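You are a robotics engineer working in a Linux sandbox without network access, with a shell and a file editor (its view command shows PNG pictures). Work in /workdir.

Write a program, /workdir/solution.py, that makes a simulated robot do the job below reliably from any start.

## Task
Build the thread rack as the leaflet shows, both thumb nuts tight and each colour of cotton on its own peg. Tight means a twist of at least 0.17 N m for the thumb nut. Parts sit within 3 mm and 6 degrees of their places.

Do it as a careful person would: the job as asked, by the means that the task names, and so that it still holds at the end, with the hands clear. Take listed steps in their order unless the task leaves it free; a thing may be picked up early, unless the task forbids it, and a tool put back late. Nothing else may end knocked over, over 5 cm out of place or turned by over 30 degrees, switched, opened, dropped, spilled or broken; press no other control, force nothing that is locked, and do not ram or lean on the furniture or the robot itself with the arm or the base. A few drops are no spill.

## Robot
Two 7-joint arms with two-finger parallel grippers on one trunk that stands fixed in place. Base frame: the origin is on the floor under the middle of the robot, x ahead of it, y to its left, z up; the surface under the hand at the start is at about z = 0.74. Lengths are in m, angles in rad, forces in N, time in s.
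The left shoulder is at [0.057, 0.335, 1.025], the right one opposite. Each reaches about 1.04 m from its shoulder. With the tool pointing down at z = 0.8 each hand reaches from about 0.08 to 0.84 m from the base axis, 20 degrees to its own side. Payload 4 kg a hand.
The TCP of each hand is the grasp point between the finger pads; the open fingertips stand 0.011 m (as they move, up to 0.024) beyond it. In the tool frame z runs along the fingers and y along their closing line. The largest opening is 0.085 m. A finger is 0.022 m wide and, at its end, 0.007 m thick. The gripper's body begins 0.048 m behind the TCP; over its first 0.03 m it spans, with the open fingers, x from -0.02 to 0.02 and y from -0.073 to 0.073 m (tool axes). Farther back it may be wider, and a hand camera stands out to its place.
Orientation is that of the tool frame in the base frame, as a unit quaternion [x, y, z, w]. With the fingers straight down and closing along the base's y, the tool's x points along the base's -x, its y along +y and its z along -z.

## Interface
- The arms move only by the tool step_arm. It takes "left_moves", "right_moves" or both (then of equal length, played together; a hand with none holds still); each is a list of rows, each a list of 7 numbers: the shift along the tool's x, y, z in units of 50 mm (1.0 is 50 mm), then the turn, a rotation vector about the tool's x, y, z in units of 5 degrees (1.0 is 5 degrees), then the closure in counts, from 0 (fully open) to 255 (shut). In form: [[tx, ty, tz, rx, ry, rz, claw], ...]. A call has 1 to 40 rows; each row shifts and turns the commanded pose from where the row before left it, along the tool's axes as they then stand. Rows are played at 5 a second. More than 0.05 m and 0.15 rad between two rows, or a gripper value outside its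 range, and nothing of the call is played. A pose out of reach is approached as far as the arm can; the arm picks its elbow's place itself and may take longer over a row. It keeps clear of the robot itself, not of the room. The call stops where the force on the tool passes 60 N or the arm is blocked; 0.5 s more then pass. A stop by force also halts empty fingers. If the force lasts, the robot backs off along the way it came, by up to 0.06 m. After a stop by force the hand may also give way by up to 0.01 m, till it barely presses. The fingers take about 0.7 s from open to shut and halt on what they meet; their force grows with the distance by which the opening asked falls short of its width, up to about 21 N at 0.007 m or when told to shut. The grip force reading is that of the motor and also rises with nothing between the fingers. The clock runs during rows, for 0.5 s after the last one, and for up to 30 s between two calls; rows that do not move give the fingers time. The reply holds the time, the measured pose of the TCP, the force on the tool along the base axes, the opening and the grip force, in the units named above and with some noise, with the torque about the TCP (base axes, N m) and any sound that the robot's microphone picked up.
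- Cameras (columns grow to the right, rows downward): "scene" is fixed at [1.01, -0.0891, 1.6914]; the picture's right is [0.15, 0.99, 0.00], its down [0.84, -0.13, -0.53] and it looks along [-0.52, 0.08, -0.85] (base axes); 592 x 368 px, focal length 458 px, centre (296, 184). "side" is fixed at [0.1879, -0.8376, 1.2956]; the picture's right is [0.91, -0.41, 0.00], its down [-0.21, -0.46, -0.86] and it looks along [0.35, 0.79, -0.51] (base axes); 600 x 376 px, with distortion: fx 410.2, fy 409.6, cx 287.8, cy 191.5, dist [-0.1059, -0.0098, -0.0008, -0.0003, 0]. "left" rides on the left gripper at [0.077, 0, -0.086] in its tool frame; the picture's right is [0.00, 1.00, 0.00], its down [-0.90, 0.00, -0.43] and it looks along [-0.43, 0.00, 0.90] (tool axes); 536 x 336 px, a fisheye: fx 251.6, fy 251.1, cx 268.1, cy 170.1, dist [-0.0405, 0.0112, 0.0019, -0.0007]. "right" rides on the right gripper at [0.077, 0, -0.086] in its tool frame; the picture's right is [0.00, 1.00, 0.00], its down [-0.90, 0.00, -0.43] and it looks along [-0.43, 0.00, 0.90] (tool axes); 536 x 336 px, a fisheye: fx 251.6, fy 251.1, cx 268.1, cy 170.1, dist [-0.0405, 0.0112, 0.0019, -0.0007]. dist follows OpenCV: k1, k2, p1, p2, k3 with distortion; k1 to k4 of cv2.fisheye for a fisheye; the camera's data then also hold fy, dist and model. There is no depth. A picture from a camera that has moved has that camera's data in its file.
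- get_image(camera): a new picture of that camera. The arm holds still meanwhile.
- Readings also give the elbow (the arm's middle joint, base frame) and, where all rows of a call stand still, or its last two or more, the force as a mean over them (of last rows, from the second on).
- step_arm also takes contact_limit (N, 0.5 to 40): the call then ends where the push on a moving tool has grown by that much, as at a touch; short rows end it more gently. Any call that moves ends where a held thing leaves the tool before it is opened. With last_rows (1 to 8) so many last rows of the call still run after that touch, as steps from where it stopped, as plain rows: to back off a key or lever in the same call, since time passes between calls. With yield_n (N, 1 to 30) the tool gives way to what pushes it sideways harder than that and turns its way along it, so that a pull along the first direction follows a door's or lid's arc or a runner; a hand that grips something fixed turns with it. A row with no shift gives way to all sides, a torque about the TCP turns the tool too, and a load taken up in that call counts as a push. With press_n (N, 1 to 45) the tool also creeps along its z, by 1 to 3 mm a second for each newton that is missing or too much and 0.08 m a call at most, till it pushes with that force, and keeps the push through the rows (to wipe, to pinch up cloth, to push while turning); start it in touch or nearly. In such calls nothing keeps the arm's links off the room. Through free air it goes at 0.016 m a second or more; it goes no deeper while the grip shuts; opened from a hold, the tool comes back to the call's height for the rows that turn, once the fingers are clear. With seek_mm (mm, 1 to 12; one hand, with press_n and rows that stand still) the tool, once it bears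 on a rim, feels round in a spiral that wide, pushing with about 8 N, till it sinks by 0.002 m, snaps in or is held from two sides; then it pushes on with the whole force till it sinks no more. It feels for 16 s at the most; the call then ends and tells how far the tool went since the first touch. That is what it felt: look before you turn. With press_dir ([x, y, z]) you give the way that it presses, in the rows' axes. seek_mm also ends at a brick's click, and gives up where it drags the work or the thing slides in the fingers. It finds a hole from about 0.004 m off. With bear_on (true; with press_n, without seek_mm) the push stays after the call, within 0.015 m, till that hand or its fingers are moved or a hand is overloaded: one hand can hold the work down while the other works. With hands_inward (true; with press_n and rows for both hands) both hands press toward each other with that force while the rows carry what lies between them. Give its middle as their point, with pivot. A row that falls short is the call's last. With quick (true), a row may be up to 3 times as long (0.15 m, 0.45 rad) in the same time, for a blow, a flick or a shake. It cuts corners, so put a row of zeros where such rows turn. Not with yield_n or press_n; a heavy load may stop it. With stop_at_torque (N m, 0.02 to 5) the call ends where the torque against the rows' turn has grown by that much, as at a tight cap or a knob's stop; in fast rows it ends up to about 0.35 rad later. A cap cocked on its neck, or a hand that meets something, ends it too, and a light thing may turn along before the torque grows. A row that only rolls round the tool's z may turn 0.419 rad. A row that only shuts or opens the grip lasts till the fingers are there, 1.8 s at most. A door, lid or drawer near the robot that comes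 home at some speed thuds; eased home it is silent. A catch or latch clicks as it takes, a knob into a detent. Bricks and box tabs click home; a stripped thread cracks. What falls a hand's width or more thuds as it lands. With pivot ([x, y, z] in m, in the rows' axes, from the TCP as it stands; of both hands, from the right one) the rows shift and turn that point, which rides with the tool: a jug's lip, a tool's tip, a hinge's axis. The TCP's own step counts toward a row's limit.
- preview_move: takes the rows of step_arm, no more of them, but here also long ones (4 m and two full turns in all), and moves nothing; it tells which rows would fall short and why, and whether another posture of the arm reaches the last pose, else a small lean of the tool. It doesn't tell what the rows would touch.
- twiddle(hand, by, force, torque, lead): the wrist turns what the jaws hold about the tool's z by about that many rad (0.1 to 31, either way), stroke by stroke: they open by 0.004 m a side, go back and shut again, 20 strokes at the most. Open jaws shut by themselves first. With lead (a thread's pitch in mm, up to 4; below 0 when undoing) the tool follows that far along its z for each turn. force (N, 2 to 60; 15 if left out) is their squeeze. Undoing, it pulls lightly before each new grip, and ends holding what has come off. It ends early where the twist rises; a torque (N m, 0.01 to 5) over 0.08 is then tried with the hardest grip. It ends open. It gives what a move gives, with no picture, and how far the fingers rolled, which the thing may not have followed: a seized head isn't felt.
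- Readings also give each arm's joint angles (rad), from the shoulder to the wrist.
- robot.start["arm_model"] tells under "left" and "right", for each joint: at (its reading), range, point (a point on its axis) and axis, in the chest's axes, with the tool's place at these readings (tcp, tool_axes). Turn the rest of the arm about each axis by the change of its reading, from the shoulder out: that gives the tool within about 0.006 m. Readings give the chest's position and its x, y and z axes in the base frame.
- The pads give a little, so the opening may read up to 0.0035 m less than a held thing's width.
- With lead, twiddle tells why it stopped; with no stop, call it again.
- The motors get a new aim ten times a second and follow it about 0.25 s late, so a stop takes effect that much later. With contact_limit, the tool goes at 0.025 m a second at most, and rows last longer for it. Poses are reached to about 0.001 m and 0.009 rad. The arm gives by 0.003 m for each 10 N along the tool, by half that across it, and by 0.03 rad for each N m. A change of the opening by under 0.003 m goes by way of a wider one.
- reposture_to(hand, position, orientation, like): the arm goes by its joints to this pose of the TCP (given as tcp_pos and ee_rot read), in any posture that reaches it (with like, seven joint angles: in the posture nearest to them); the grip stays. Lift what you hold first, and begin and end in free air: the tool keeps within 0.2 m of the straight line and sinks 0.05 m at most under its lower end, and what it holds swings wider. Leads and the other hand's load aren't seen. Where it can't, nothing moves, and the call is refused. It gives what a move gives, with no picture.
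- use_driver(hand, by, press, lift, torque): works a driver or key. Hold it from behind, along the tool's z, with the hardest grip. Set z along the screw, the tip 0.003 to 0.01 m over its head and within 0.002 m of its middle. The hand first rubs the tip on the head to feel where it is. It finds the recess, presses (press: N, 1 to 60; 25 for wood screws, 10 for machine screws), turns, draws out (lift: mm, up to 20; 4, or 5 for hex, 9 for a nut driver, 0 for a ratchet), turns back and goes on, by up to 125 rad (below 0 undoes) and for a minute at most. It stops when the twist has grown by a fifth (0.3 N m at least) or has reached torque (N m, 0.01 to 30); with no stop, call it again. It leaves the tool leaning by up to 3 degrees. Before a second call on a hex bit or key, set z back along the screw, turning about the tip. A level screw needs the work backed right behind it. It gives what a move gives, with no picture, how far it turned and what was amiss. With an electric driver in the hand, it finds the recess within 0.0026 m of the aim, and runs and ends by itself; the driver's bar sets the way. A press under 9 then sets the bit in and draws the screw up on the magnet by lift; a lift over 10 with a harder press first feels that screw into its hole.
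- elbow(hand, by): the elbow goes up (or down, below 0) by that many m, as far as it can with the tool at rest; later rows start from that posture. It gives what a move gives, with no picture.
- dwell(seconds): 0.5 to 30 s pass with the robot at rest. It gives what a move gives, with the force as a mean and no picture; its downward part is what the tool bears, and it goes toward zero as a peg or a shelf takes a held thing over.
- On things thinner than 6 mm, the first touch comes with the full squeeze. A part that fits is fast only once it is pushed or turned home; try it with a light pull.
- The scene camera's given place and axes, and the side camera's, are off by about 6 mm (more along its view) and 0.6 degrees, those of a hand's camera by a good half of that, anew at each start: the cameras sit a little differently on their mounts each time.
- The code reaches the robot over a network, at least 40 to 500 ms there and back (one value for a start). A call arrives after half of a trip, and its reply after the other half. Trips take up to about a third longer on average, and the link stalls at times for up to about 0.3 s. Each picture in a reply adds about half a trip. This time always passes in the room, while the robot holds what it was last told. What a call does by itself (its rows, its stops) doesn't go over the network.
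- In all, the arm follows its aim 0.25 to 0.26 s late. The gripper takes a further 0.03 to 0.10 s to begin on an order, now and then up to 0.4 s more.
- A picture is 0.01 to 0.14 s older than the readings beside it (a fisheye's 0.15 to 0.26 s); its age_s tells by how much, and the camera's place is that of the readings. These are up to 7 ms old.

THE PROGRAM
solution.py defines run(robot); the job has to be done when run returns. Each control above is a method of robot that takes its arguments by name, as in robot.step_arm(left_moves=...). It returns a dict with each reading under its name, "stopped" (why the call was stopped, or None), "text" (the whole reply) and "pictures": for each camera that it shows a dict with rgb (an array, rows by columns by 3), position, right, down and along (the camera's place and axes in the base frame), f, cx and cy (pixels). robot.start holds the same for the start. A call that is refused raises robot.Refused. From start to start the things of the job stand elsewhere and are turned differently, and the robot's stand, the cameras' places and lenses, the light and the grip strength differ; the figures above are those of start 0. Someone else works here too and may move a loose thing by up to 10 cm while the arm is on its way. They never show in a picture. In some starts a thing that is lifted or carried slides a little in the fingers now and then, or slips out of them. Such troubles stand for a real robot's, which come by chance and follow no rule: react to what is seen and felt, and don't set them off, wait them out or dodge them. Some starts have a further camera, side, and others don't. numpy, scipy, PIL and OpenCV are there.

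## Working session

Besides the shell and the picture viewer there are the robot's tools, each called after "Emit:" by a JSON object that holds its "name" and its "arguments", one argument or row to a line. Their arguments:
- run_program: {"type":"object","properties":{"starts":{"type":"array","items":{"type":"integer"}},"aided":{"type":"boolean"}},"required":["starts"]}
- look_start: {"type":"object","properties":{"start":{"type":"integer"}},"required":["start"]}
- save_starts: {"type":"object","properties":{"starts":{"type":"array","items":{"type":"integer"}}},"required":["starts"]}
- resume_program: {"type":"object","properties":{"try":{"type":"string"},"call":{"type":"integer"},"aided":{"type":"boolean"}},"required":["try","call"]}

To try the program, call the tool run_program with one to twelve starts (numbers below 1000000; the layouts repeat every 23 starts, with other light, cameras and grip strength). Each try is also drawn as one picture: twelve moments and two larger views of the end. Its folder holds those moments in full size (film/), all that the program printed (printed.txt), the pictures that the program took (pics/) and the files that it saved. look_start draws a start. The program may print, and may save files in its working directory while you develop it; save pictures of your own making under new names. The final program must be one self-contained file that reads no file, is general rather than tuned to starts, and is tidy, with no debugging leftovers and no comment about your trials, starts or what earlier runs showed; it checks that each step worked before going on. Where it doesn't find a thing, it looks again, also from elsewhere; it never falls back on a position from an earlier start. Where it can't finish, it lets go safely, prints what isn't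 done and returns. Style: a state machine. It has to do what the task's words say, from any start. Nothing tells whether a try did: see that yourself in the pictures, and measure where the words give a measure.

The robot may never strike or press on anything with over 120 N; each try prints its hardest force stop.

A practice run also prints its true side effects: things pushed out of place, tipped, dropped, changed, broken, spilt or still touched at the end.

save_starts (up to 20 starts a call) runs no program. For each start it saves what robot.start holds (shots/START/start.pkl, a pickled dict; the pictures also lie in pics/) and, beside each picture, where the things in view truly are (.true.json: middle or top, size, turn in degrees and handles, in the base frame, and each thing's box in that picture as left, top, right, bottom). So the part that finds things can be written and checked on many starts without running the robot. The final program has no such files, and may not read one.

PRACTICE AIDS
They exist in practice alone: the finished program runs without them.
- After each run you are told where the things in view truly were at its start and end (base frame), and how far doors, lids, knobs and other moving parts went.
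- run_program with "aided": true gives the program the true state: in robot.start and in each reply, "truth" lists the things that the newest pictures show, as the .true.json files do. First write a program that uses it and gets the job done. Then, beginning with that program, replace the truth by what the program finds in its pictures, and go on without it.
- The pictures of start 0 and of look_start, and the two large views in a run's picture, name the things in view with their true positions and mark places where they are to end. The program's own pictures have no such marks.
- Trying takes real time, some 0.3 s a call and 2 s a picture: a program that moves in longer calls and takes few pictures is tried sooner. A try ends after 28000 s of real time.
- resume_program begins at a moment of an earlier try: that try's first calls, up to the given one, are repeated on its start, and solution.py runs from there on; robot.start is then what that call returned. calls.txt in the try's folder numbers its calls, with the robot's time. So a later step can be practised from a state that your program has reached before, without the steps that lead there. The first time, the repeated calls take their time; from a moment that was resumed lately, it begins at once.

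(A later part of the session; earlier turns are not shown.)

```bash
cd /workdir && cat src/30_vision.py src/32_search.py src/33_colours.py src/34_finding.py
```

```text
# ---------------------------------------------------------------- pictures

MOUNT = frame_zx((0.077, 0, -0.086), (-0.43, 0, 0.9028), Y)


class Camera:
    """A hand camera; its mount and the colour that it gives to the boards are learnt from its pictures."""

    def __init__(self):
        self.mount, self.board = MOUNT, None


class View:
    """One picture of a hand camera."""

    def __init__(self, picture, camera, opening):
        left, _, right = np.linalg.svd(np.array([picture["right"], picture["down"], picture["along"]]).T)
        self.tool = frame(picture["position"], left @ right) @ inverse(MOUNT)
        self.camera, self.rgb = camera, np.ascontiguousarray(picture["rgb"], np.uint8)
        self.focal = np.array([picture["f"], picture.get("fy", picture["f"])])
        self.centre = np.array([picture["cx"], picture["cy"]])
        self.lens = [*picture["dist"][::-1], 1.0]
        self.fingers, self.load = Solids(finger_solids(opening) + PALM), Solids([])

    @property
    def pose(self):
        return self.tool @ self.camera.mount

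    def project(self, points):
        pose = self.pose
        local = (points - pose[:3, 3]) @ pose[:3, :3]
        radius = np.hypot(local[..., 0], local[..., 1]) + 1e-12
        angle = np.minimum(np.arctan2(radius, local[..., 2]), 1.5)
        scale = angle * np.polyval(self.lens, angle ** 2) / radius
        return local[..., :2] * scale[..., None] * self.focal + self.centre

    def free(self):
        """The pixels inside the lens's circle that the hand and its load leave free."""
        (height, width), stride = self.rgb.shape[:2], 4
        pixels = np.stack(np.meshgrid(np.arange(0, width, stride), np.arange(0, height, stride)), -1) + stride / 2
        plane = ((pixels - self.centre) / self.focal).reshape(-1, 2)
        bent = np.linalg.norm(plane, axis=1)
        angles = np.linspace(0, 1.5, 60)
        angle = np.interp(bent, angles * np.polyval(self.lens, angles ** 2), angles)
        far = apply(self.camera.mount, np.c_[unit(plane) * np.sin(angle)[:, None], np.cos(angle)])
        eye = self.camera.mount[:3, 3]
        free = (bent * self.focal[0] < width / 2 - 8) & ~self.fingers.hide(eye, far, 4 * MM)
        free &= ~self.load.hide(eye, far, 2 * MM)
        return cv2.resize(free.reshape(pixels.shape[:2]).astype(np.uint8), (width, height),
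                          interpolation=cv2.INTER_NEAREST)

    def sample(self, pixels, image=None):
        image = self.rgb if image is None else image
        return cv2.remap(image, pixels.astype(np.float32), None, cv2.INTER_LINEAR)

    def frames(self, pixels, margin=5):
        """Whether the pixels lie inside the picture and the lens's circle."""
        height, width = self.rgb.shape[:2]
        return ((np.linalg.norm(pixels - self.centre, axis=-1) < width / 2 - 4 - margin)
                & (pixels[..., 1] > margin) & (pixels[..., 1] < height - 1 - margin))

    def shows(self, points, hiders=None):
        eye = self.pose[:3, 3]
        local, own_eye = apply(inverse(self.tool), points), self.camera.mount[:3, 3]
        shown = self.frames(self.project(points)) & ~self.fingers.hide(own_eye, local, 1 * MM)
        shown &= ~self.load.hide(own_eye, local, 1.5 * MM)
        return shown if hiders is None else shown & ~hiders.hide(eye, points)


# ---------------------------------------------------------------- fitting a model to edges

PEAKS = 4


class Trace:
    """The edges that one picture shows near the outline of one thing."""

    def __init__(self, view, thing, hiders, reach):
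        self.view, self.thing = view, thing
        pose = view.pose
        eye = pose[:3, 3]
        points, directions = thing.shape.outline(apply(inverse(thing.pose), eye))
        points, directions = apply(thing.pose, points), directions @ thing.pose[:3, :3].T
        sideways = np.cross(unit(points - eye), directions)
        keep = view.shows(points, hiders) & (np.linalg.norm(sideways, axis=1) > 0.3)
        points, directions, sideways = points[keep], directions[keep], unit(sideways[keep])
        self.points, self.count = points, len(points)
        if not self.count:
            return
        self.pixels = view.project(points)
        tangent = unit(view.project(points + 1e-5 * directions) - self.pixels)
        self.normal = tangent[:, ::-1] * [-1, 1]
        rate = np.sum((view.project(points + 1e-5 * sideways) - self.pixels) * self.normal, axis=1) / 1e-5
        self.pull = rate[:, None] * sideways
        self.find_peaks(tangent, reach)

    def by_thing(self, centre):
        """How far each point moves in the picture as the thing shifts, or turns about the centre."""
        return np.c_[self.pull, np.cross(self.points - centre, self.pull)]

    def by_camera(self):
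        pose = self.view.pose
        return -self.by_thing(pose[:3, 3]) @ np.kron(np.eye(2), pose[:3, :3])

    def find_peaks(self, tangent, reach):
        """The strongest steps of colour across each point of the outline, to a part of a pixel."""
        offsets = np.arange(-reach - 2, reach + 2.1, 0.5)
        line = self.pixels[:, None] + offsets[:, None] * self.normal[:, None]
        lanes = [self.view.sample(line + lane * tangent[:, None]).astype(np.float32) for lane in (-1, 0, 1)]
        profile = sum(lanes) / 3
        step = np.linalg.norm(ndimage.gaussian_filter1d(profile, 1.3, axis=1, order=1), axis=2) * 2
        slant = np.linalg.norm(ndimage.gaussian_filter1d(lanes[2] - lanes[0], 1.3, axis=1), axis=2) / 2
        level = ndimage.uniform_filter1d(profile.mean(axis=2), 7, axis=1) + 25
        before, here, after = step[:, 2:-4], step[:, 3:-3], step[:, 4:-2]
        contrast = np.maximum(here - slant[:, 3:-3], 0) / level[:, 3:-3] * ((here > before) & (here >= after))
        exact = offsets[3:-3] + 0.25 * (before - after) / np.minimum(before - 2 * here + after, -1e-6)
        best = np.argsort(-contrast, axis=1)[:, :PEAKS]
        contrast = np.take_along_axis(contrast, best, axis=1)
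        self.offsets = np.clip(np.take_along_axis(exact, best, axis=1), -reach - 2, reach + 2)
        self.strength = contrast ** 2 / (contrast ** 2 + 0.05 ** 2)


def hiders_of(thing, others):
    return Solids([solid for other in others if other is not thing
                   and np.linalg.norm(other.centre - thing.centre) < other.shape.size + thing.shape.size + 0.15
                   for solid in other.solids])


def traces_of(thing, views, others, reach):
    hiders = hiders_of(thing, others)
    traces = [Trace(view, thing, hiders, reach) for view in views]
    return [trace for trace in traces if trace.count >= 5]


def nudge(things, centre, change):
    """Moves things by a small shift and a small turn about the centre."""
    for thing in things:
        thing.pose = frame(centre + change[:3]) @ turn(change[3:]) @ frame(-centre) @ thing.pose


def descend(slopes, traces, prior, so_far, reach):
    """The change that draws the outlines on to the edges, which are weighed ever more sharply; and its score."""
    offsets, strength = np.vstack([trace.offsets for trace in traces]), np.vstack([trace.strength for trace in traces])
    change = np.zeros(slopes.shape[1])
    for blur in np.geomspace(reach / 2, max(reach / 5, 0.55), 10):
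        belief = strength * np.exp(-0.5 * ((offsets - (slopes @ change)[:, None]) / blur) ** 2)
        belief /= (belief.sum(axis=1, keepdims=True) + 0.15) * max(blur, 1.0) ** 2
        change = np.linalg.solve(slopes.T @ (slopes * belief.sum(axis=1, keepdims=True)) + prior,
                                 slopes.T @ np.sum(belief * offsets, axis=1) - prior @ so_far)
    support = strength * np.exp(-0.5 * ((offsets - (slopes @ change)[:, None]) / 0.8) ** 2)
    return change, float(support.max(axis=1).sum() / (len(support) + 10))


def leeway(millimetres, radians, pose=np.eye(4), centre=None):
    """A prior that allows such shifts along, and turns about, the pose's axes; for changes about the centre."""
    lever = np.zeros(3) if centre is None else pose[:3, 3] - centre
    to_own = np.kron(np.eye(2), pose[:3, :3].T) @ np.block([[np.eye(3), np.cross(np.eye(3), lever).T],
                                                            [np.zeros((3, 3)), np.eye(3)]])
    return to_own.T @ np.diag(1 / np.r_[np.array(millimetres) * MM, radians] ** 2) @ to_own


FREE = leeway((10, 10, 10), (0.3, 0.3, 0.3))
LEVEL = leeway((10, 10, 1e-3), (1e-5, 1e-5, 0.3))


def fit(thing, views, others=(), prior=FREE, reaches=(6, 3, 2), riders=()):
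    """Fits the thing's pose, with what rides on it, to the pictures, and scores how well they bear it out."""
    so_far, thing.score, thing.seen = np.zeros(6), 0.0, 0
    for reach in reaches:
        traces = [trace for part in (thing, *riders) for trace in traces_of(part, views, others, reach)]
        if not traces:
            break
        centre = thing.centre
        slopes = np.vstack([trace.by_thing(centre) for trace in traces])
        change, thing.score = descend(slopes, traces, prior, so_far, reach)
        nudge((thing, *riders), centre, change)
        so_far, thing.seen = so_far + change, len(slopes)
    return thing


def adjust(things, views, others=(), reaches=(3, 2, 2)):
    """Fits the things' poses and the cameras' mounts together."""
    cameras = list({id(view.camera): view.camera for view in views}.values())
    size = 6 * (len(things) + len(cameras))
    prior = block_diag(*[LEVEL if thing.shape in (BASE, BOARD) else FREE for thing in things], *[FREE] * len(cameras))
    for reach in reaches:
        traces = [trace for thing in things for trace in traces_of(thing, views, others, reach)]
        slopes = np.zeros((sum(trace.count for trace in traces), size))
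        row = 0
        for trace in traces:
            own, lens = things.index(trace.thing), len(things) + cameras.index(trace.view.camera)
            slopes[row:row + trace.count, 6 * own:6 * own + 6] = trace.by_thing(trace.thing.centre)
            slopes[row:row + trace.count, 6 * lens:6 * lens + 6] = trace.by_camera()
            row += trace.count
        change = descend(slopes, traces, prior, np.zeros(size), reach)[0].reshape(-1, 6)
        for thing, part in zip(things, change):
            nudge([thing], thing.centre, part)
        for camera, part in zip(cameras, change[len(things):]):
            camera.mount = camera.mount @ frame(part[:3]) @ turn(part[3:])


# ---------------------------------------------------------------- searching

LOGARITHM = np.log(np.arange(256) + 25).astype(np.float32)
LAYER, BINS = 4 * MM, 8


class Sweep:
    """The edges of many pictures laid on level planes: they add up only at their true height."""

    def __init__(self, views, area, pitch=2 * MM):
        self.views, self.pitch, self.layers = views, pitch, {}
        self.cells = 8 * np.ceil(area.half[:2] / pitch / 4).astype(int)
        self.origin = area.pose @ frame([*(-self.cells * pitch / 2), -area.pose[2, 3]])

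    def laid(self, view, height):
        """The part of the plane that a view covers: its window, its edges and their weight."""
        eye = apply(inverse(self.origin), view.pose[:3, 3])
        above = eye[2] - height
        first = np.clip(np.floor((eye[:2] - 2 * above) / self.pitch / 8), 0, self.cells // 8).astype(int)
        last = np.clip(np.ceil((eye[:2] + 2 * above) / self.pitch / 8), 0, self.cells // 8).astype(int)
        if above < 0.05 or np.any(last <= first):
            return None
        xs, ys = ((8 * np.arange(first[k] - 1, last[k] + 1) + 3.5) * self.pitch for k in (0, 1))
        points = np.stack([*np.meshgrid(xs, ys, indexing="ij"), np.full((len(xs), len(ys)), height)], axis=-1)
        distance = np.linalg.norm(points - eye, axis=-1)
        coarse = np.dstack([view.project(apply(self.origin, points)), above ** 2 / (distance ** 2 + 0.15 ** 2) ** 2 / 6])
        fine = cv2.resize(coarse.astype(np.float32), None, fx=8, fy=8, interpolation=cv2.INTER_LINEAR)[8:-8, 8:-8]
        pixels = np.ascontiguousarray(fine[..., :2])
        weight = cv2.erode(view.sample(pixels, view.free), np.ones((3, 3), np.uint8)) * fine[..., 2]
        image = cv2.GaussianBlur(cv2.LUT(view.sample(pixels), LOGARITHM), (3, 3), 0.6)
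        dx, dy = cv2.Scharr(image, -1, 0, 1, scale=1 / 32), cv2.Scharr(image, -1, 1, 0, scale=1 / 32)
        ones = np.ones((1, 3), np.float32)
        cosine, sine = cv2.transform(dx * dx - dy * dy, ones), cv2.transform(2 * dx * dy, ones)
        scale = weight / (cv2.magnitude(cosine, sine) + 0.07 ** 2)
        return np.s_[8 * first[0]:8 * last[0], 8 * first[1]:8 * last[1]], cosine * scale, sine * scale, weight

    def layer(self, index):
        """For each direction across an edge, how clearly the plane shows one (-7 to 7)."""
        if index not in self.layers:
            sums = np.zeros((3, *self.cells), np.float32)
            for view in self.views:
                window, *maps = self.laid(view, TABLE + index * LAYER) or (None,)
                for total, part in zip(sums, maps):
                    total[window] += part
            cosine, sine = 7 * sums[:2] / (sums[2] + 0.1)
            self.layers[index] = np.array([np.rint(np.cos(angle) * cosine + np.sin(angle) * sine)
                                           for angle in 2 * np.pi * np.arange(BINS) / BINS], np.int8)
        return self.layers[index]

    def match(self, points, directions):
        """The mean evidence for these edges, for each shift of them that keeps their middle in the area."""
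        cells = np.rint(points[:, :2] / self.pitch).astype(int).tolist()
        layers = np.rint((points[:, 2] - TABLE) / LAYER).astype(int).tolist()
        bins = (np.rint(np.arctan2(directions[:, 0], -directions[:, 1]) / np.pi * BINS).astype(int) % BINS).tolist()
        total, (rows, columns) = np.zeros(self.cells, np.int16), self.cells
        for first in range(0, len(cells), 18):
            part = np.zeros(self.cells, np.int8)
            for (x, y), layer, direction in itertools.islice(zip(cells, layers, bins), first, first + 18):
                if abs(x) < rows and abs(y) < columns:
                    part[max(-x, 0):rows - max(x, 0), max(-y, 0):columns - max(y, 0)] += \
                        self.layer(layer)[direction, max(x, 0):rows + min(x, 0), max(y, 0):columns + min(y, 0)]
            total += part
        return total

    def propose(self, shape, rest, count):
        """The best poses of a shape that lies in this way, whatever its place and heading."""
        rest = shifted(rest, -apply(rest, shape.middle) * [1, 1, 0])
        points, directions = shape.outline(apply(inverse(rest), [1e-3, 2e-3, 50]))
        points, directions = apply(rest, points), directions @ rest[:3, :3].T
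        usable = (np.abs(directions[:, 2]) < 0.9) & (points[:, 2] > TABLE + 3 * MM)
        lengthwise = np.abs(directions[:, 0]) > 0.7
        groups = [np.flatnonzero(usable & kind) for kind in (lengthwise, ~lengthwise)]
        chosen = np.concatenate([np.resize(group[spread_out(points[group] * [1, 1, 0], 36, MM)], 36)
                                 for group in groups if len(group)])
        points, directions = points[chosen], directions[chosen]
        circle = 2 * np.pi / (shape.turns if abs(rest[2, 2]) > 0.999 else 1)
        steps = 1 if circle < 1 else int(np.ceil(circle * shape.size / self.pitch / 1.8))
        best, yaws = np.full(self.cells, -1, np.int16), np.zeros(self.cells, np.float32)
        for yaw in np.arange(steps) * circle / steps:
            axes = turn(yaw * Z)[:3, :3]
            total = self.match(points @ axes.T, directions @ axes.T)
            np.putmask(yaws, total > best, yaw)
            np.maximum(best, total, out=best)
        smooth = cv2.GaussianBlur(best.astype(np.float32), (3, 3), 0.4)
        peaks = np.argwhere((smooth == cv2.dilate(smooth, np.ones((7, 7), np.uint8))) & (best > 0))
        peaks = peaks[np.argsort(-best[tuple(peaks.T)])[:count]]
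        return [Thing(shape, self.origin @ level_frame([*(peak * self.pitch), 0], yaws[tuple(peak)]) @ rest)
                for peak in peaks]


def spread_out(points, count, spacing):
    """Indices of up to so many points that lie well apart."""
    chosen, distance = [], np.full(len(points), np.inf)
    while len(chosen) < count and distance.max() > spacing:
        chosen.append(np.argmax(distance))
        distance = np.minimum(distance, np.linalg.norm(points - points[chosen[-1]], axis=1))
    return np.array(chosen)



# ---------------------------------------------------------------- colours

# Brightness, red against green and blue against green, as logarithms and relative to the boards.
COTTONS = {
    "white": (0.33, 0.07, 0.0), "grey": (-0.15, 0.06, 0.03), "brown": (-0.68, 0.39, -0.24),
    "black": (-1.0, 0.1, 0.0), "green": (-0.6, -0.53, -0.66), "teal": (-0.32, -0.86, 0.05),
    "blue": (-0.52, -0.23, 0.6), "purple": (-0.46, 0.51, 0.68), "red": (-0.67, 1.1, 0.04),
    "orange": (-0.36, 0.68, -0.72), "yellow": (-0.22, 0.24, -1.22), "pink": (0.03, 0.56, 0.21)}
WOOD, BRASS = (-0.1, 0.23, -0.24), (-0.45, 0.3, -0.72)
AROUND = np.array([heading(angle) for angle in np.arange(16) * np.pi / 8])
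COTTON_SURFACE = np.vstack([np.c_[12.6 * MM * AROUND + height * MM * Z, AROUND] for height in (13, 20, 27)])
FLANGE_SURFACE = np.vstack([np.c_[8.5 * MM * AROUND + (20 + 20 * end) * MM * Z, np.tile(end * Z, (16, 1))]
                            for end in (-1, 1)])
NUT_SURFACE = np.vstack([np.c_[7 * MM * AROUND + 16 * MM * Z, np.tile(Z, (16, 1))],
                         np.c_[10.5 * MM * AROUND + 5 * MM * Z, np.tile(-Z, (16, 1))],
                         np.c_[13 * MM * AROUND + 10 * MM * Z, AROUND]])
BOARD_SURFACE = np.array([[x * MM, y * MM, BOARD_HEIGHT, *Z] for x in range(-140, 141, 20) for y in range(-110, 111, 20)])


def colours_of(thing, surface, view, others):
    """The colours (logarithms) of those surface points that face the camera, as if they all faced up."""
    points, normals = apply(thing.pose, surface[:, :3]), surface[:, 3:] @ thing.pose[:3, :3].T
    facing = np.sum(unit(view.pose[:3, 3] - points) * normals, axis=1) > 0.25
    facing[facing] = view.shows(points[facing], hiders_of(thing, others))
    if not facing.any():
        return np.zeros((0, 3))
    return np.log(view.sample(view.project(points[facing])[None])[0] + 8.0) + 0.55 * (1 - normals[facing, 2:])


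def balance(views, known):
    """Learns what colour each camera gives to the boards."""
    for camera in {view.camera for view in views}:
        camera.board = np.median(np.vstack([colours_of(board, BOARD_SURFACE, view, known) for board in known for view in views
                                            if board.shape is BOARD and view.camera is camera]), axis=0)


def tone(thing, surface, views, others):
    """The tone of a surface, or None where it is not seen."""
    colours = np.vstack([colours_of(thing, surface, view, others) - view.camera.board for view in views])
    if len(colours) < 6:
        return None
    red, green, blue = np.median(colours, axis=0)
    return np.array([(red + green + blue) / 3, red - green, blue - green])


def unlike(one, other):
    return np.linalg.norm((np.array(one) - other) / [0.3, 0.12, 0.12])


def looks_right(thing, views, others):
    """Whether the colours suit a reel or a nut; the larger parts are told by their edges alone."""
    if thing.shape is NUT:
        seen = tone(thing, NUT_SURFACE, views, others)
        return seen is not None and unlike(seen, BRASS) < 2.6
    if thing.shape is REEL:
        flange, cotton = (tone(thing, surface, views, others) for surface in (FLANGE_SURFACE, COTTON_SURFACE))
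        return (flange is None or unlike(flange, WOOD) < 3.5) and (flange is not None or cotton is not None) \
            and (cotton is None or min(unlike(cotton, colour) for colour in COTTONS.values()) < 3.5)
    return True


def name_colours(reels, names, views, others):
    """Gives each reel one of the names, so that they suit best as a whole."""
    tones = [tone(reel, COTTON_SURFACE, views_on(reel.centre, views, 14), others) for reel in reels]
    cost = [[9.0 if seen is None else unlike(seen, COTTONS[name]) ** 2 for name in names] for seen in tones]
    for reel, name in zip(*linear_sum_assignment(np.reshape(cost, (len(reels), len(names))))):
        reels[reel].colour = names[name]


def overlap(one, other, share=0.04):
    """Whether two things would stand in the same place."""
    if np.linalg.norm(one.centre - other.centre) > one.shape.size + other.shape.size:
        return False
    if len(one.shape.core) > len(other.shape.core):
        one, other = other, one
    inside = apply(inverse(other.pose) @ one.pose, one.shape.core)
    return np.mean(other.shape.body.distance(as_balls(inside)) < 0) > share


def behind(thing, other):
    x, _, z = apply(inverse(other.pose), thing.centre)
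    return other.shape is LEAFLET and abs(x) < 0.21 and z < 0


def best_of(candidates, count, known, least):
    """The best candidates that stand clear of one another and of the known things."""
    chosen = []
    for candidate in sorted(candidates, key=lambda thing: -thing.score):
        if len(chosen) < count and candidate.score >= least \
                and not any(overlap(candidate, other) for other in [*known, *chosen]):
            chosen.append(candidate)
    return chosen


def find_layout(views):
    """The leaflet, the base, the boards and the sides in their slots, as far as distant views show them."""
    sweep, found = Sweep(views, box((120, 1150), (-1000, 1000), (0, 1)), 4 * MM), []
    for shape, count in ((LEAFLET, 1), (BASE, 1), (BOARD, 2)):
        candidates = [fit(thing, views, found, LEVEL, (6, 4, 3))
                      for thing in sweep.propose(shape, RESTS[shape][0], 5 * count)]
        found += best_of(candidates, count, found, 0.38)
    if found:
        adjust(found, views, found, (4, 3, 2))
    slots = [board.pose @ end @ level_frame((x * MM, 0, 6 * MM), yaw) for board in found if board.shape is BOARD
             for end in BOARD.symmetries for x in KIT_SLOTS for yaw in (0, np.pi)]
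    return found + best_of([fit(Thing(SIDE, pose), views, found, LEVEL, (4, 3, 2)) for pose in slots], 2, [], 0.3)


def area_round(points, margin):
    """The smallest level rectangle round the points, widened by the margin, with its x the long way."""
    centre, size, degrees = cv2.minAreaRect(np.asarray(points)[:, :2].astype(np.float32, order="C"))
    pose = level_frame([*centre, TABLE + 0.02], np.radians(degrees) + (size[1] > size[0]) * np.pi / 2)
    return Solid(pose, np.array([max(size) / 2 + margin, min(size) / 2 + margin, 0.1]))


def raster(area, spacing):
    """Points that cover the area, row by row to and fro."""
    xs, ys = (np.linspace(-half, half, 2 + int(2 * half / spacing)) for half in area.half[:2])
    return apply(area.pose, [(x, y, 0) for row, x in enumerate(xs) for y in (ys[::-1] if row % 2 else ys)])


def views_on(point, views, count):
    """The views that show the point best."""
    def remoteness(view):
        pixel = view.project(point)
        if not view.frames(pixel, 12) or not view.free[int(pixel[1]), int(pixel[0])]:
            return np.inf
        return np.linalg.norm(view.pose[:3, 3] - point)

    return [view for view in sorted(views, key=remoteness)[:count] if remoteness(view) < np.inf]


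def underside(thing, others):
    """The thing's gap to whatever is nearest, the table included; below 0 where it cuts into something."""
    points = apply(thing.pose, np.vstack([thing.shape.corners, thing.shape.edges[:, :3]]))
    near = Solids([solid for other in others if other is not thing for solid in other.solids])
    return min(points[:, 2].min() - TABLE, near.distance(as_balls(points)).min())


def settle(thing, views, others):
    """Sets the thing squarely on the table, a board or the base, if the pictures bear that out as well."""
    up = thing.pose[2, :3]
    square = np.round(up) if thing.shape.turns < 24 or abs(up[2]) > 0.5 else unit(up * [1, 1, 0])
    if up @ square < np.cos(0.12) or np.linalg.norm(square) > 1.01:
        return thing
    level = Thing(thing.shape, thing.pose)
    nudge([level], level.centre, np.r_[0, 0, 0, np.cross(thing.pose[:3, :3] @ square, Z)])
    heights = TABLE + np.array([*LEVELS, 6] if thing.shape is SIDE else LEVELS) * MM
    lowest = apply(level.pose, thing.shape.corners)[:, 2].min()
    height = heights[np.argmin(np.abs(heights - lowest))]
    if abs(height - lowest) < 2.5 * MM:
        level.pose = thing.shape.resting(level.pose, height)
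        fit(level, views, [other for other in others if other is not thing], LEVEL, (2, 2))
        if level.score > thing.score - 0.04:
            thing.pose, thing.score = level.pose, level.score
    return thing


def hollow(nut, views, others):
    """From 1 where the nut's hole shows dark as it should to -1 where it does not; 0 where it faces away."""
    contrasts = []
    for view in views:
        hole, collar = (colours_of(nut, np.c_[radius * MM * AROUND, np.tile(-Z, (16, 1))], view, others)
                        for radius in (1, 5.5))
        if len(hole) and len(collar):
            contrasts.append(np.median(collar) - np.median(hole))
    return np.clip(np.median(contrasts) / 0.2 - 1, -1, 1) if contrasts else 0.0


def tumbled(nut, views, others):
    """The nut in the attitude that suits the pictures best: its outline alone says little about that."""
    trials = [Thing(NUT, frame(nut.centre) @ attitude @ frame(-NUT.middle))
              for attitude in orientations(np.arange(5) * np.pi / 5, 8, 1)]
    best = max((fit(trial, views, others, reaches=(3, 2)) for trial in [*trials, Thing(NUT, nut.pose)]),
               key=lambda trial: trial.score + 0.2 * hollow(trial, views, others))
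    return settle(fit(best, views, others, reaches=(2, 2)), views, others)


def find_pins(views, known):
    """The pins on one half of the board that has no slots."""
    return best_of([fit(Thing(PINS, board.pose @ end), views_on(apply(board.pose @ end, PINS.middle), views, 8), known, LEVEL, (2,))
                    for board in known if board.shape is BOARD for end in BOARD.symmetries], 1, [], 0.3)


def find(shape, count, sweep, known, doubtful=True):
    """Up to so many things of this shape; the likelier ways of lying are tried first."""
    candidates, sure = [], []
    for rest in RESTS[shape]:
        fresh = (thing for thing in sweep.propose(shape, rest, 30 + 5 * count)
                 if not any(overlap(thing, other, 0.25) or behind(thing, other) for other in known + sure))
        for thing in itertools.islice(fresh, 4 + count - len(sure)):
            views = views_on(thing.centre, sweep.views, 6)
            if fit(thing, views, known, reaches=(4, 2)).score < 0.3 or not looks_right(thing, views, known):
                continue
            if shape is not NUT:
                candidates.append(settle(fit(thing, views, known, reaches=(3, 2)), views, known))
            elif not any(overlap(thing, other) for other in candidates):
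                candidates.append(tumbled(thing, views, known))
        candidates = [thing for thing in candidates if abs(underside(thing, known)) < 3.5 * MM]
        sure = best_of(candidates, count, known, 0.42 if shape is NUT else 0.52)
        if len(sure) == count:
            break
    return best_of(candidates, count, known, 0.3) if doubtful else sure
```

```bash
cd /workdir && cat src/40_arm.py src/50_motion.py
```

```text
# ---------------------------------------------------------------- arms

FULL_OPENING = 0.085
ROW_SHIFT, ROW_TURN = 0.045, 0.14


def claw_for(opening):
    return float(np.clip(255 * (1 - opening / (FULL_OPENING + 0.001)), 0, 255))


class Arm:
    """One arm: its readings, its kinematics and its plain moves."""

    def __init__(self, rig, name):
        self.rig, self.name = rig, name
        self.model = rig.robot.start["arm_model"][name]
        self.chest = np.array(rig.reply["chest position"], float)
        points = np.array(self.model["point"])
        self.shoulder = self.chest + [points[0][0], points[0][1], points[1][2]]
        self.upper = np.linalg.norm(points[3] - points[1])
        self.fore = np.linalg.norm(points[5] - points[3])
        self.tool = np.linalg.norm(np.array(self.model["tcp"]) - points[5])
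        self.roll_sign = np.sign(np.dot(self.model["axis"][6], self.model["tool_axes"][2]))
        self.offset, self.skew = np.zeros(3), np.eye(3)
        self.claw = 0.0
        self.aim = self.pose

    def reading(self, key):
        return np.array(self.rig.reply[f"{self.name}_{key}"], float)

    @property
    def pose(self):
        """The tool's pose: its reading, less the error that the last picture's data showed."""
        axes = Rotation.from_quat(self.reading("ee_rot")).as_matrix()
        return frame(self.reading("tcp_pos") + self.offset, self.skew @ axes)

    @property
    def opening(self):
        return float(self.reading("opening"))

    @property
    def force(self):
        steady = f"{self.name}_mean force" in self.rig.reply
        return self.reading("mean force" if steady else "force")

    def adopt(self, pose):
        """Takes the tool's pose from a picture, which gives it more exactly than the reading."""
        before = self.pose
        self.offset = pose[:3, 3] - self.reading("tcp_pos")
        self.skew = pose[:3, :3] @ Rotation.from_quat(self.reading("ee_rot")).as_matrix().T
        self.aim = self.aim @ inverse(before) @ pose

    # kinematics

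    def posture(self, poses):
        """For poses (n, 4, 4), with the elbow up: spare reach, wrist bend, last joint, elbow, wrist."""
        tool_x, tool_z = poses[:, :3, 0], poses[:, :3, 2]
        wrist = poses[:, :3, 3] - self.tool * tool_z
        length = np.linalg.norm(wrist - self.shoulder, axis=1)
        out = unit(wrist - self.shoulder)
        hinge = unit(np.cross(Z, out))
        used = np.minimum(length, self.upper + self.fore - 1e-6)
        along = (self.upper ** 2 - self.fore ** 2 + used ** 2) / (2 * used)
        rise = np.sqrt(np.maximum(self.upper ** 2 - along ** 2, 0))
        elbow = self.shoulder + along[:, None] * out + rise[:, None] * np.cross(out, hinge)
        forearm = unit(wrist - elbow)
        bend = np.arccos(np.clip(np.sum(forearm * tool_z, axis=1), -1, 1))
        pin = unit(np.cross(forearm, tool_z))
        pin *= np.where(np.sum(pin * hinge, axis=1) < -0.5, -1, 1)[:, None]
        zero = np.cross(tool_z, pin)
        roll = np.arctan2(np.sum(np.cross(zero, tool_x) * tool_z, axis=1), np.sum(zero * tool_x, axis=1))
        spare = np.minimum(self.upper + self.fore - length, length - 0.27)
        return spare, bend, roll, elbow, wrist

    def forward(self, joints):
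        pose = np.eye(4)
        for angle, at, point, axis in zip(joints, self.model["at"], self.model["point"], self.model["axis"]):
            pose = pose @ frame(point) @ turn(unit(axis) * (angle - at)) @ frame(-np.array(point))
        return frame(self.chest) @ pose @ frame(self.model["tcp"], np.array(self.model["tool_axes"]).T)

    def elbow_up_joints(self, pose):
        _, bend, roll, _, wrist = self.posture(pose[None])
        out = wrist[0] - self.shoulder
        swing = np.arctan2(out[1], out[0]) * np.sign(self.model["axis"][0][2])

        def miss(joints):
            error = inverse(pose) @ self.forward(joints)
            return np.r_[error[:3, 3], 0.3 * rotation_vector(error), joints[2]]

        return least_squares(miss, [swing, 0.5, 0, 1.3, 0, bend[0], self.roll_sign * roll[0]]).x

    def strain(self, poses):
        """What the poses cost the arm; infinite where it cannot take them."""
        spare, bend, roll, _, _ = self.posture(poses)
        cost = (2 * np.exp(-np.maximum(spare, 0) / 0.02) + np.exp((bend - 2.0) / 0.12) + 0.7 * np.exp(-bend / 0.2)
                + np.exp((np.abs(roll) - 2.7) / 0.3))
        return np.where((spare > 1.5 * MM) & (bend < 1.99) & (np.abs(roll) < 2.8), cost, np.inf)

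    def polar(self, pose):
        """The wrist's bearing, distance and height from the shoulder, the tool's z as seen that way, and its roll."""
        out = pose[:3, 3] - self.tool * pose[:3, 2] - self.shoulder
        bearing = np.arctan2(out[1], out[0])
        seen = turn(-bearing * Z) @ pose
        roll = yaw_of(inverse(frame_zx(0 * Z, seen[:3, 2], np.cross(seen[:3, 2], Y))) @ seen)
        return np.array([bearing, np.hypot(out[0], out[1]), out[2], *seen[:3, 2], roll])

    def from_polar(self, polar):
        bearing, distance, height, *tool_z, roll = polar
        seen = frame_zx([distance, 0, height] + self.tool * unit(tool_z), tool_z, np.cross(tool_z, Y))
        return level_frame(self.shoulder, bearing) @ seen @ turn(roll * Z)

    def sweep(self, start, goal, spacing=0.025):
        """Poses on the way round the shoulder to the goal, rolling the way that the last joint allows."""
        first, last = self.polar(start), self.polar(goal)
        for polar, pose in ((first, start), (last, goal)):
            roll = self.posture(pose[None])[2][0]
            polar[6] = roll + wrapped(polar[6] - roll) if abs(polar[6]) > 1.8 and abs(roll) > 1.8 else polar[6]
        if abs(first[6]) > 2.0 and gap(start, self.pose)[1] < 0.5:
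            joint = self.roll_sign * self.reading("joint angles")[6]
            first[6] = joint + wrapped(first[6] - joint)
        change = np.abs(last - first)
        length = max(gap(start, goal)[0], 0.17 * (change[6] + change[0]), 0.2 * np.linalg.norm(change[3:6]))
        return np.array([self.from_polar(first + share * (last - first))
                         for share in np.linspace(0, 1, 2 + int(length / spacing))])

    def raised(self, poses, lift):
        """The poses lifted, and moved in or out where that would take them out of reach."""
        out = poses[:, :3, 3] - self.tool * poses[:, :3, 2] - self.shoulder
        length, distance = np.linalg.norm(out, axis=1), np.hypot(out[:, 0], out[:, 1])
        least, most = (np.sqrt(np.maximum(limit ** 2 - (out[:, 2] + lift) ** 2, 0.01))
                       for limit in (np.minimum(length, 0.3), np.maximum(length, self.upper + self.fore - 0.015)))
        poses = poses.copy()
        poses[:, :2, 3] += out[:, :2] * (np.clip(distance, least, most) / distance - 1)[:, None]
        poses[:, 2, 3] += lift
        return poses

    # moves

    def rows(self, poses, step):
        """Rows that pass along the poses at an even pace; step is a row's length, for all poses or for each."""
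        poses = [self.aim, *poses]
        legs = np.array([gap(a, b) for a, b in zip(poses, poses[1:])])
        clock = np.r_[0, np.cumsum(np.maximum(legs[:, 0] / step, legs[:, 1] / ROW_TURN) + 1e-6)]
        rows, at = [], self.aim
        for place in np.interp(np.linspace(0, clock[-1], 2 + int(clock[-1]))[1:], clock, np.arange(len(poses))):
            leg = min(int(place), len(legs) - 1)
            following = between(poses[leg], poses[leg + 1], place - leg)
            change = inverse(at) @ following
            rows.append([*(change[:3, 3] / 0.05).tolist(),
                         *(np.degrees(rotation_vector(change)) / 5).tolist(), self.claw])
            at = following
        return rows

    def still(self, count):
        return [[0.0] * 6 + [self.claw] for _ in range(count)]

    def play(self, rows, **options):
        """Plays rows; returns why the arm was stopped, or None."""
        for first in range(0, len(rows), 40):
            reply = self.rig.call("step_arm", **{f"{self.name}_moves": rows[first:first + 40]}, **options)
            if reply["stopped"]:
                return reply["stopped"]
        return None

    def follow(self, poses, step=ROW_SHIFT, rest=1, **options):
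        """Moves through the poses; returns why the arm was stopped, or None."""
        stopped = self.play(self.rows(poses, step) + self.still(rest), **options)
        distance, angle = gap(self.pose, poses[-1])
        if stopped or options.get("press_n") or distance > 6 * MM or angle > 0.04:
            self.aim = self.pose
        else:
            self.aim = between(poses[-1], self.pose, 0.25)
        return stopped

    def is_at(self, pose, distance=6 * MM, angle=0.04):
        return bool(np.all(np.array(gap(self.pose, pose)) < [distance, angle]))

    def set_opening(self, opening):
        self.claw = claw_for(opening)
        self.play(self.still(1))

    def shut(self):
        self.claw = 255.0
        self.play(self.still(1))

    def special(self, control, **arguments):
        """A control that leaves the tool at a pose of its own choosing."""
        reply = self.rig.call(control, hand=self.name, **arguments)
        self.aim = self.pose
        return reply

    def reposture(self, pose):
        """Goes by the joints to the pose, with the elbow up."""
        self.special("reposture_to", position=(pose[:3, 3] - self.offset).tolist(),
                     orientation=Rotation.from_matrix(pose[:3, :3]).as_quat().tolist(),
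                     like=self.elbow_up_joints(pose).tolist())


# ---------------------------------------------------------------- moving among things

LIFTS = np.arange(14) * 0.025
ROOM = 0.04
GAZES = orientations((0, 0.3, 0.6, 0.9, 1.2), 12, 12)


def cheapest_levels(toll):
    """For each station the level of the cheapest way that climbs at the first and comes down at the last."""
    total, choices = np.cumsum(toll[0]), []
    for station in toll[1:]:
        options = np.array([np.r_[np.inf, total[:-1]] + 0.4, total, np.r_[total[1:], np.inf] + 0.4])
        choices.append(options.argmin(axis=0) - 1)
        total = options.min(axis=0) + station
    levels = [np.argmin(total + np.cumsum(toll[-1]) - toll[-1])]
    for choice in choices[::-1]:
        levels.append(levels[-1] + choice[levels[-1]])
    return levels[::-1]


class Load:
    """A thing between the fingers; its hold is its pose in the tool's axes."""

    # How far the hold may be off: across the pads, along their closing line, and upward as it was taken.
    FIRM, LOOSE = ((1.0, 0.6, 0.06), (0.008, 0.002, 0.008)), ((6, 0.6, 6), (0.015, 0.2, 0.015))

    def __init__(self, thing, width, hold, upward):
        self.thing, self.width, self.hold, self.anchor, self.best = thing, width, hold, hold, 0.55
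        self.axes = frame_zx(0 * Z, upward * [1, 0, 1], np.cross(Y, upward))

    @property
    def grips(self):
        return Grips(inverse(self.hold)[None], np.array([self.width]), np.zeros(1))

    def fitted(self, view, hold, freedom, reaches):
        trial = Thing(self.thing.shape, view.tool @ hold)
        return fit(trial, [view], (), leeway(*freedom, view.tool @ self.axes, trial.centre), reaches)

    def measure(self, view):
        """Takes the hold from a picture: as it was grasped, unless it has plainly slid."""
        seen = self.fitted(view, self.anchor, self.FIRM, (4, 2))
        slides = [(0, 0, 0)]
        if seen.score < 0.8 * self.best:
            slides = itertools.product((0, -4 * MM, 4 * MM), (0, -4 * MM, 4 * MM, 9 * MM), (0, -0.15, 0.15))
        slid = max((self.fitted(view, frame((x, 0, z)) @ turn(pitch * Y) @ self.anchor, self.LOOSE, (6, 3, 2))
                    for x, z, pitch in slides), key=lambda trial: trial.score)
        note("hold", self.thing, "firm", seen.score, seen.seen, deviation(view.tool @ self.anchor, seen.pose, view.tool, seen.shape), "loose", slid.score, deviation(view.tool @ self.anchor, slid.pose, view.tool, seen.shape))  # DBG
        if slid.score > seen.score + 0.05:
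            seen, self.anchor = slid, inverse(view.tool) @ slid.pose
        self.hold, self.best = inverse(view.tool) @ seen.pose, max(self.best, seen.score)
        self.thing.pose = seen.pose
        view.load = Solids([solid.moved(self.hold) for solid in seen.shape.solids])


class Hand(Arm):
    """An arm with its camera and its load, which keeps clear of what has been found."""

    def __init__(self, rig, name):
        super().__init__(rig, name)
        self.camera = Camera()
        self.load = None

    @property
    def other(self):
        return next(hand for hand in self.rig.hands if hand is not self)

    def look(self):
        view = View(self.rig.picture(self.name), self.camera, self.opening)
        self.adopt(view.tool)
        if self.load:
            self.load.measure(view)
        return view

    def obstacles(self, *without):
        columns = [rod(*hand.shoulder[:2] / MM, (600, 1100), 130) for hand in self.rig.hands]
        return Solids([solid for thing in self.rig.things if thing not in without for solid in thing.solids] + columns)

    def body(self, opening, hold=None, shape=None):
        """Balls, in the tool's axes, for the hand and what it holds."""
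        balls = hand_balls(int(round(np.clip(opening, 0, FULL_OPENING) / MM)))
        if hold is None:
            return balls
        return np.vstack([balls, np.c_[apply(hold, shape.balls[:, :3]), shape.balls[:, 3]]])

    def own_body(self):
        if self.load:
            return self.body(self.opening, self.load.hold, self.load.thing.shape)
        return self.body(max(self.opening, (1 - self.claw / 255) * FULL_OPENING))

    def clearance(self, poses, body, obstacles):
        """For each pose the least gap to an obstacle, and the height of the lowest point over the floor."""
        _, _, _, elbow, wrist = self.posture(poses)
        forearm = wrist[:, None] + np.linspace(0, 1, 5)[:, None] * (elbow - wrist)[:, None]
        centres = np.concatenate([body[:, :3] @ poses[:, :3, :3].transpose(0, 2, 1) + poses[:, None, :3, 3], forearm], 1)
        radii = np.broadcast_to(np.r_[body[:, 3], [0.06] * 5], centres.shape[:2])
        gaps = obstacles.distance(np.c_[centres.reshape(-1, 3), radii.ravel()], ROOM).reshape(radii.shape)
        return gaps.min(axis=1), (centres[..., 2] - radii).min(axis=1) - self.rig.floor

    def route(self, goal):
        """The lowest roomy way to the goal, and the clearance along it."""
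        sweep = self.sweep(self.aim, goal)
        poses = np.stack([self.raised(sweep, lift) for lift in LIFTS], axis=1)
        gaps, height = self.clearance(poses.reshape(-1, 4, 4), self.own_body(), self.obstacles())
        gaps = np.minimum(gaps, height)
        toll = (1 + 40 * (1 - gaps / ROOM) ** 4 + 1000 * (gaps < 0) + 4 * np.clip(1 - height / 0.08, 0, 1)
                + 100 * np.isinf(self.strain(poses.reshape(-1, 4, 4)))).reshape(poses.shape[:2])
        levels = cheapest_levels(toll)
        cells = ([(0, level) for level in range(levels[0])] + list(enumerate(levels))
                 + [(len(sweep) - 1, level) for level in range(levels[-1])[::-1]])
        stations, levels = np.array(cells).T
        gaps = gaps.reshape(toll.shape)[stations, levels]
        if gaps.min() < min(gaps[0], gaps[-1], 0) - 2 * MM:
            raise Blocked(f"there is no free way for the {self.name} hand")
        return poses[stations, levels], gaps

    def go(self, goal, rest=1):
        """Goes over and round things to a pose in free air."""
        for _ in range(2):
            poses, gaps = self.route(goal)
            steps = np.clip(1.2 * ndimage.minimum_filter1d(gaps, 3), 0.012, ROW_SHIFT)
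            stopped = self.follow(poses[1:], steps[1:], rest)
            if stopped:
                raise Trouble(f"the {self.name} hand was stopped on its way: {stopped}")
            if self.is_at(goal):
                return
            self.straighten()
        raise Blocked(f"the {self.name} hand did not reach its goal")

    def straighten(self):
        """Brings the elbow back up where it has drifted aside."""
        if self.posture(self.pose[None])[3][0, 2] - self.reading("elbow")[2] > 0.015:
            self.special("elbow", by=0.2)

    def stance(self, bearing, distance, height, pitch=0.0):
        """A pose by the tool's bearing and distance from the shoulder, with the camera on the far side."""
        out = heading(bearing)
        position = self.shoulder * [1, 1, 0] + distance * out + height * Z
        return frame_zx(position, np.sin(pitch) * out - np.cos(pitch) * Z, out + Z)

    @property
    def berth(self):
        """The pose out to the side in which the arm leaves the table to the other one."""
        return self.stance(1.35 * np.sign(self.shoulder[1]), 0.36, 1.15)

    @property
    def is_parked(self):
        return self.is_at(self.berth, 0.02, 0.1)

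    def park(self):
        if not self.is_parked:
            self.go(self.berth)

    def effort(self, poses):
        """About how many seconds it takes to get to each pose."""
        roll = np.abs(self.posture(poses)[2] - self.posture(self.aim[None])[2])
        lean = np.linalg.norm(poses[:, :3, 2] - self.aim[:3, 2], axis=1)
        return np.maximum(np.linalg.norm(poses[:, :3, 3] - self.aim[:3, 3], axis=1) / 0.2, np.hypot(roll, lean) / 0.7)

    def viewpoints(self, point, distance, flattest=1.0):
        """Poses that aim the camera at the point from this distance, and what they cost the arm."""
        cameras = GAZES @ self.camera.mount
        poses = GAZES.copy()
        poses[:, :3, 3] = point - distance * cameras[:, :3, 2] - cameras[:, :3, 3]
        slant = np.arccos(-cameras[:, 2, 2])
        cost = self.strain(poses)
        usable = (slant <= flattest) & (cost < 1.5)
        return poses[usable], cost[usable]

    def first_free(self, poses, cost, margin=0.025):
        """The cheapest of the poses at which the hand has room, or None."""
        order, body, obstacles = np.argsort(cost), self.own_body(), self.obstacles()
        for first in range(0, len(order), 40):
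            batch = poses[order[first:first + 40]]
            gaps, height = self.clearance(batch, body, obstacles)
            free = np.flatnonzero((gaps >= margin) & (height > 0.06))
            if len(free):
                return batch[free[0]]
        return None

    def outlook(self, point, distance, earlier=(), **slants):
        """A free pose that shows the point: near at hand, from above, and unlike the earlier ones."""
        for farther in (1, 1.2, 1.5, 2):
            poses, cost = self.viewpoints(point, farther * distance, **slants)
            gaze = poses[:, :3, :3] @ self.camera.mount[:3, 2]
            cost = cost + 0.12 * self.effort(poses) + 2 * (1 + gaze[:, 2])
            for pose in earlier:
                cost += 3 * np.exp(-np.linalg.norm(gaze - pose[:3, :3] @ self.camera.mount[:3, 2], axis=1) / 0.4)
                cost += np.exp(-np.linalg.norm(poses[:, :3, 0] - pose[:3, 0], axis=1) / 0.8)
            pose = self.first_free(poses, cost)
            if pose is not None:
                return pose
        return None

    def handicap(self, point):
        """How awkward it is for this hand to look at the point."""
        poses, cost = self.viewpoints(point, 0.32)
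        return np.min(cost + 2 * (1 + poses[:, 2, :3] @ self.camera.mount[:3, 2]), initial=9) \
            + 0.3 * np.linalg.norm(point - self.shoulder)


class Rig:
    """The robot with its newest readings, and the things that have been found."""

    def __init__(self, robot):
        self.robot, self.reply, self.things = robot, robot.start, []
        self.floor, self.area, self.ground = TABLE, None, None
        self.hands = [Hand(self, name) for name in ("left", "right")]

    def call(self, control, **arguments):
        try:
            self.reply = getattr(self.robot, control)(**arguments)
        except self.robot.Refused as refusal:
            raise Trouble(f"{control} was refused: {refusal}") from None
        return self.reply

    def picture(self, camera):
        return self.robot.get_image(camera=camera)["pictures"][camera]

    def all(self, *shapes):
        return [thing for thing in self.things if thing.shape in shapes]

    def on_table(self, points):
        """Whether the points lie where the table is known to be: among the things that stood on it."""
        return self.ground.find_simplex(points[:, :2]) >= 0
```

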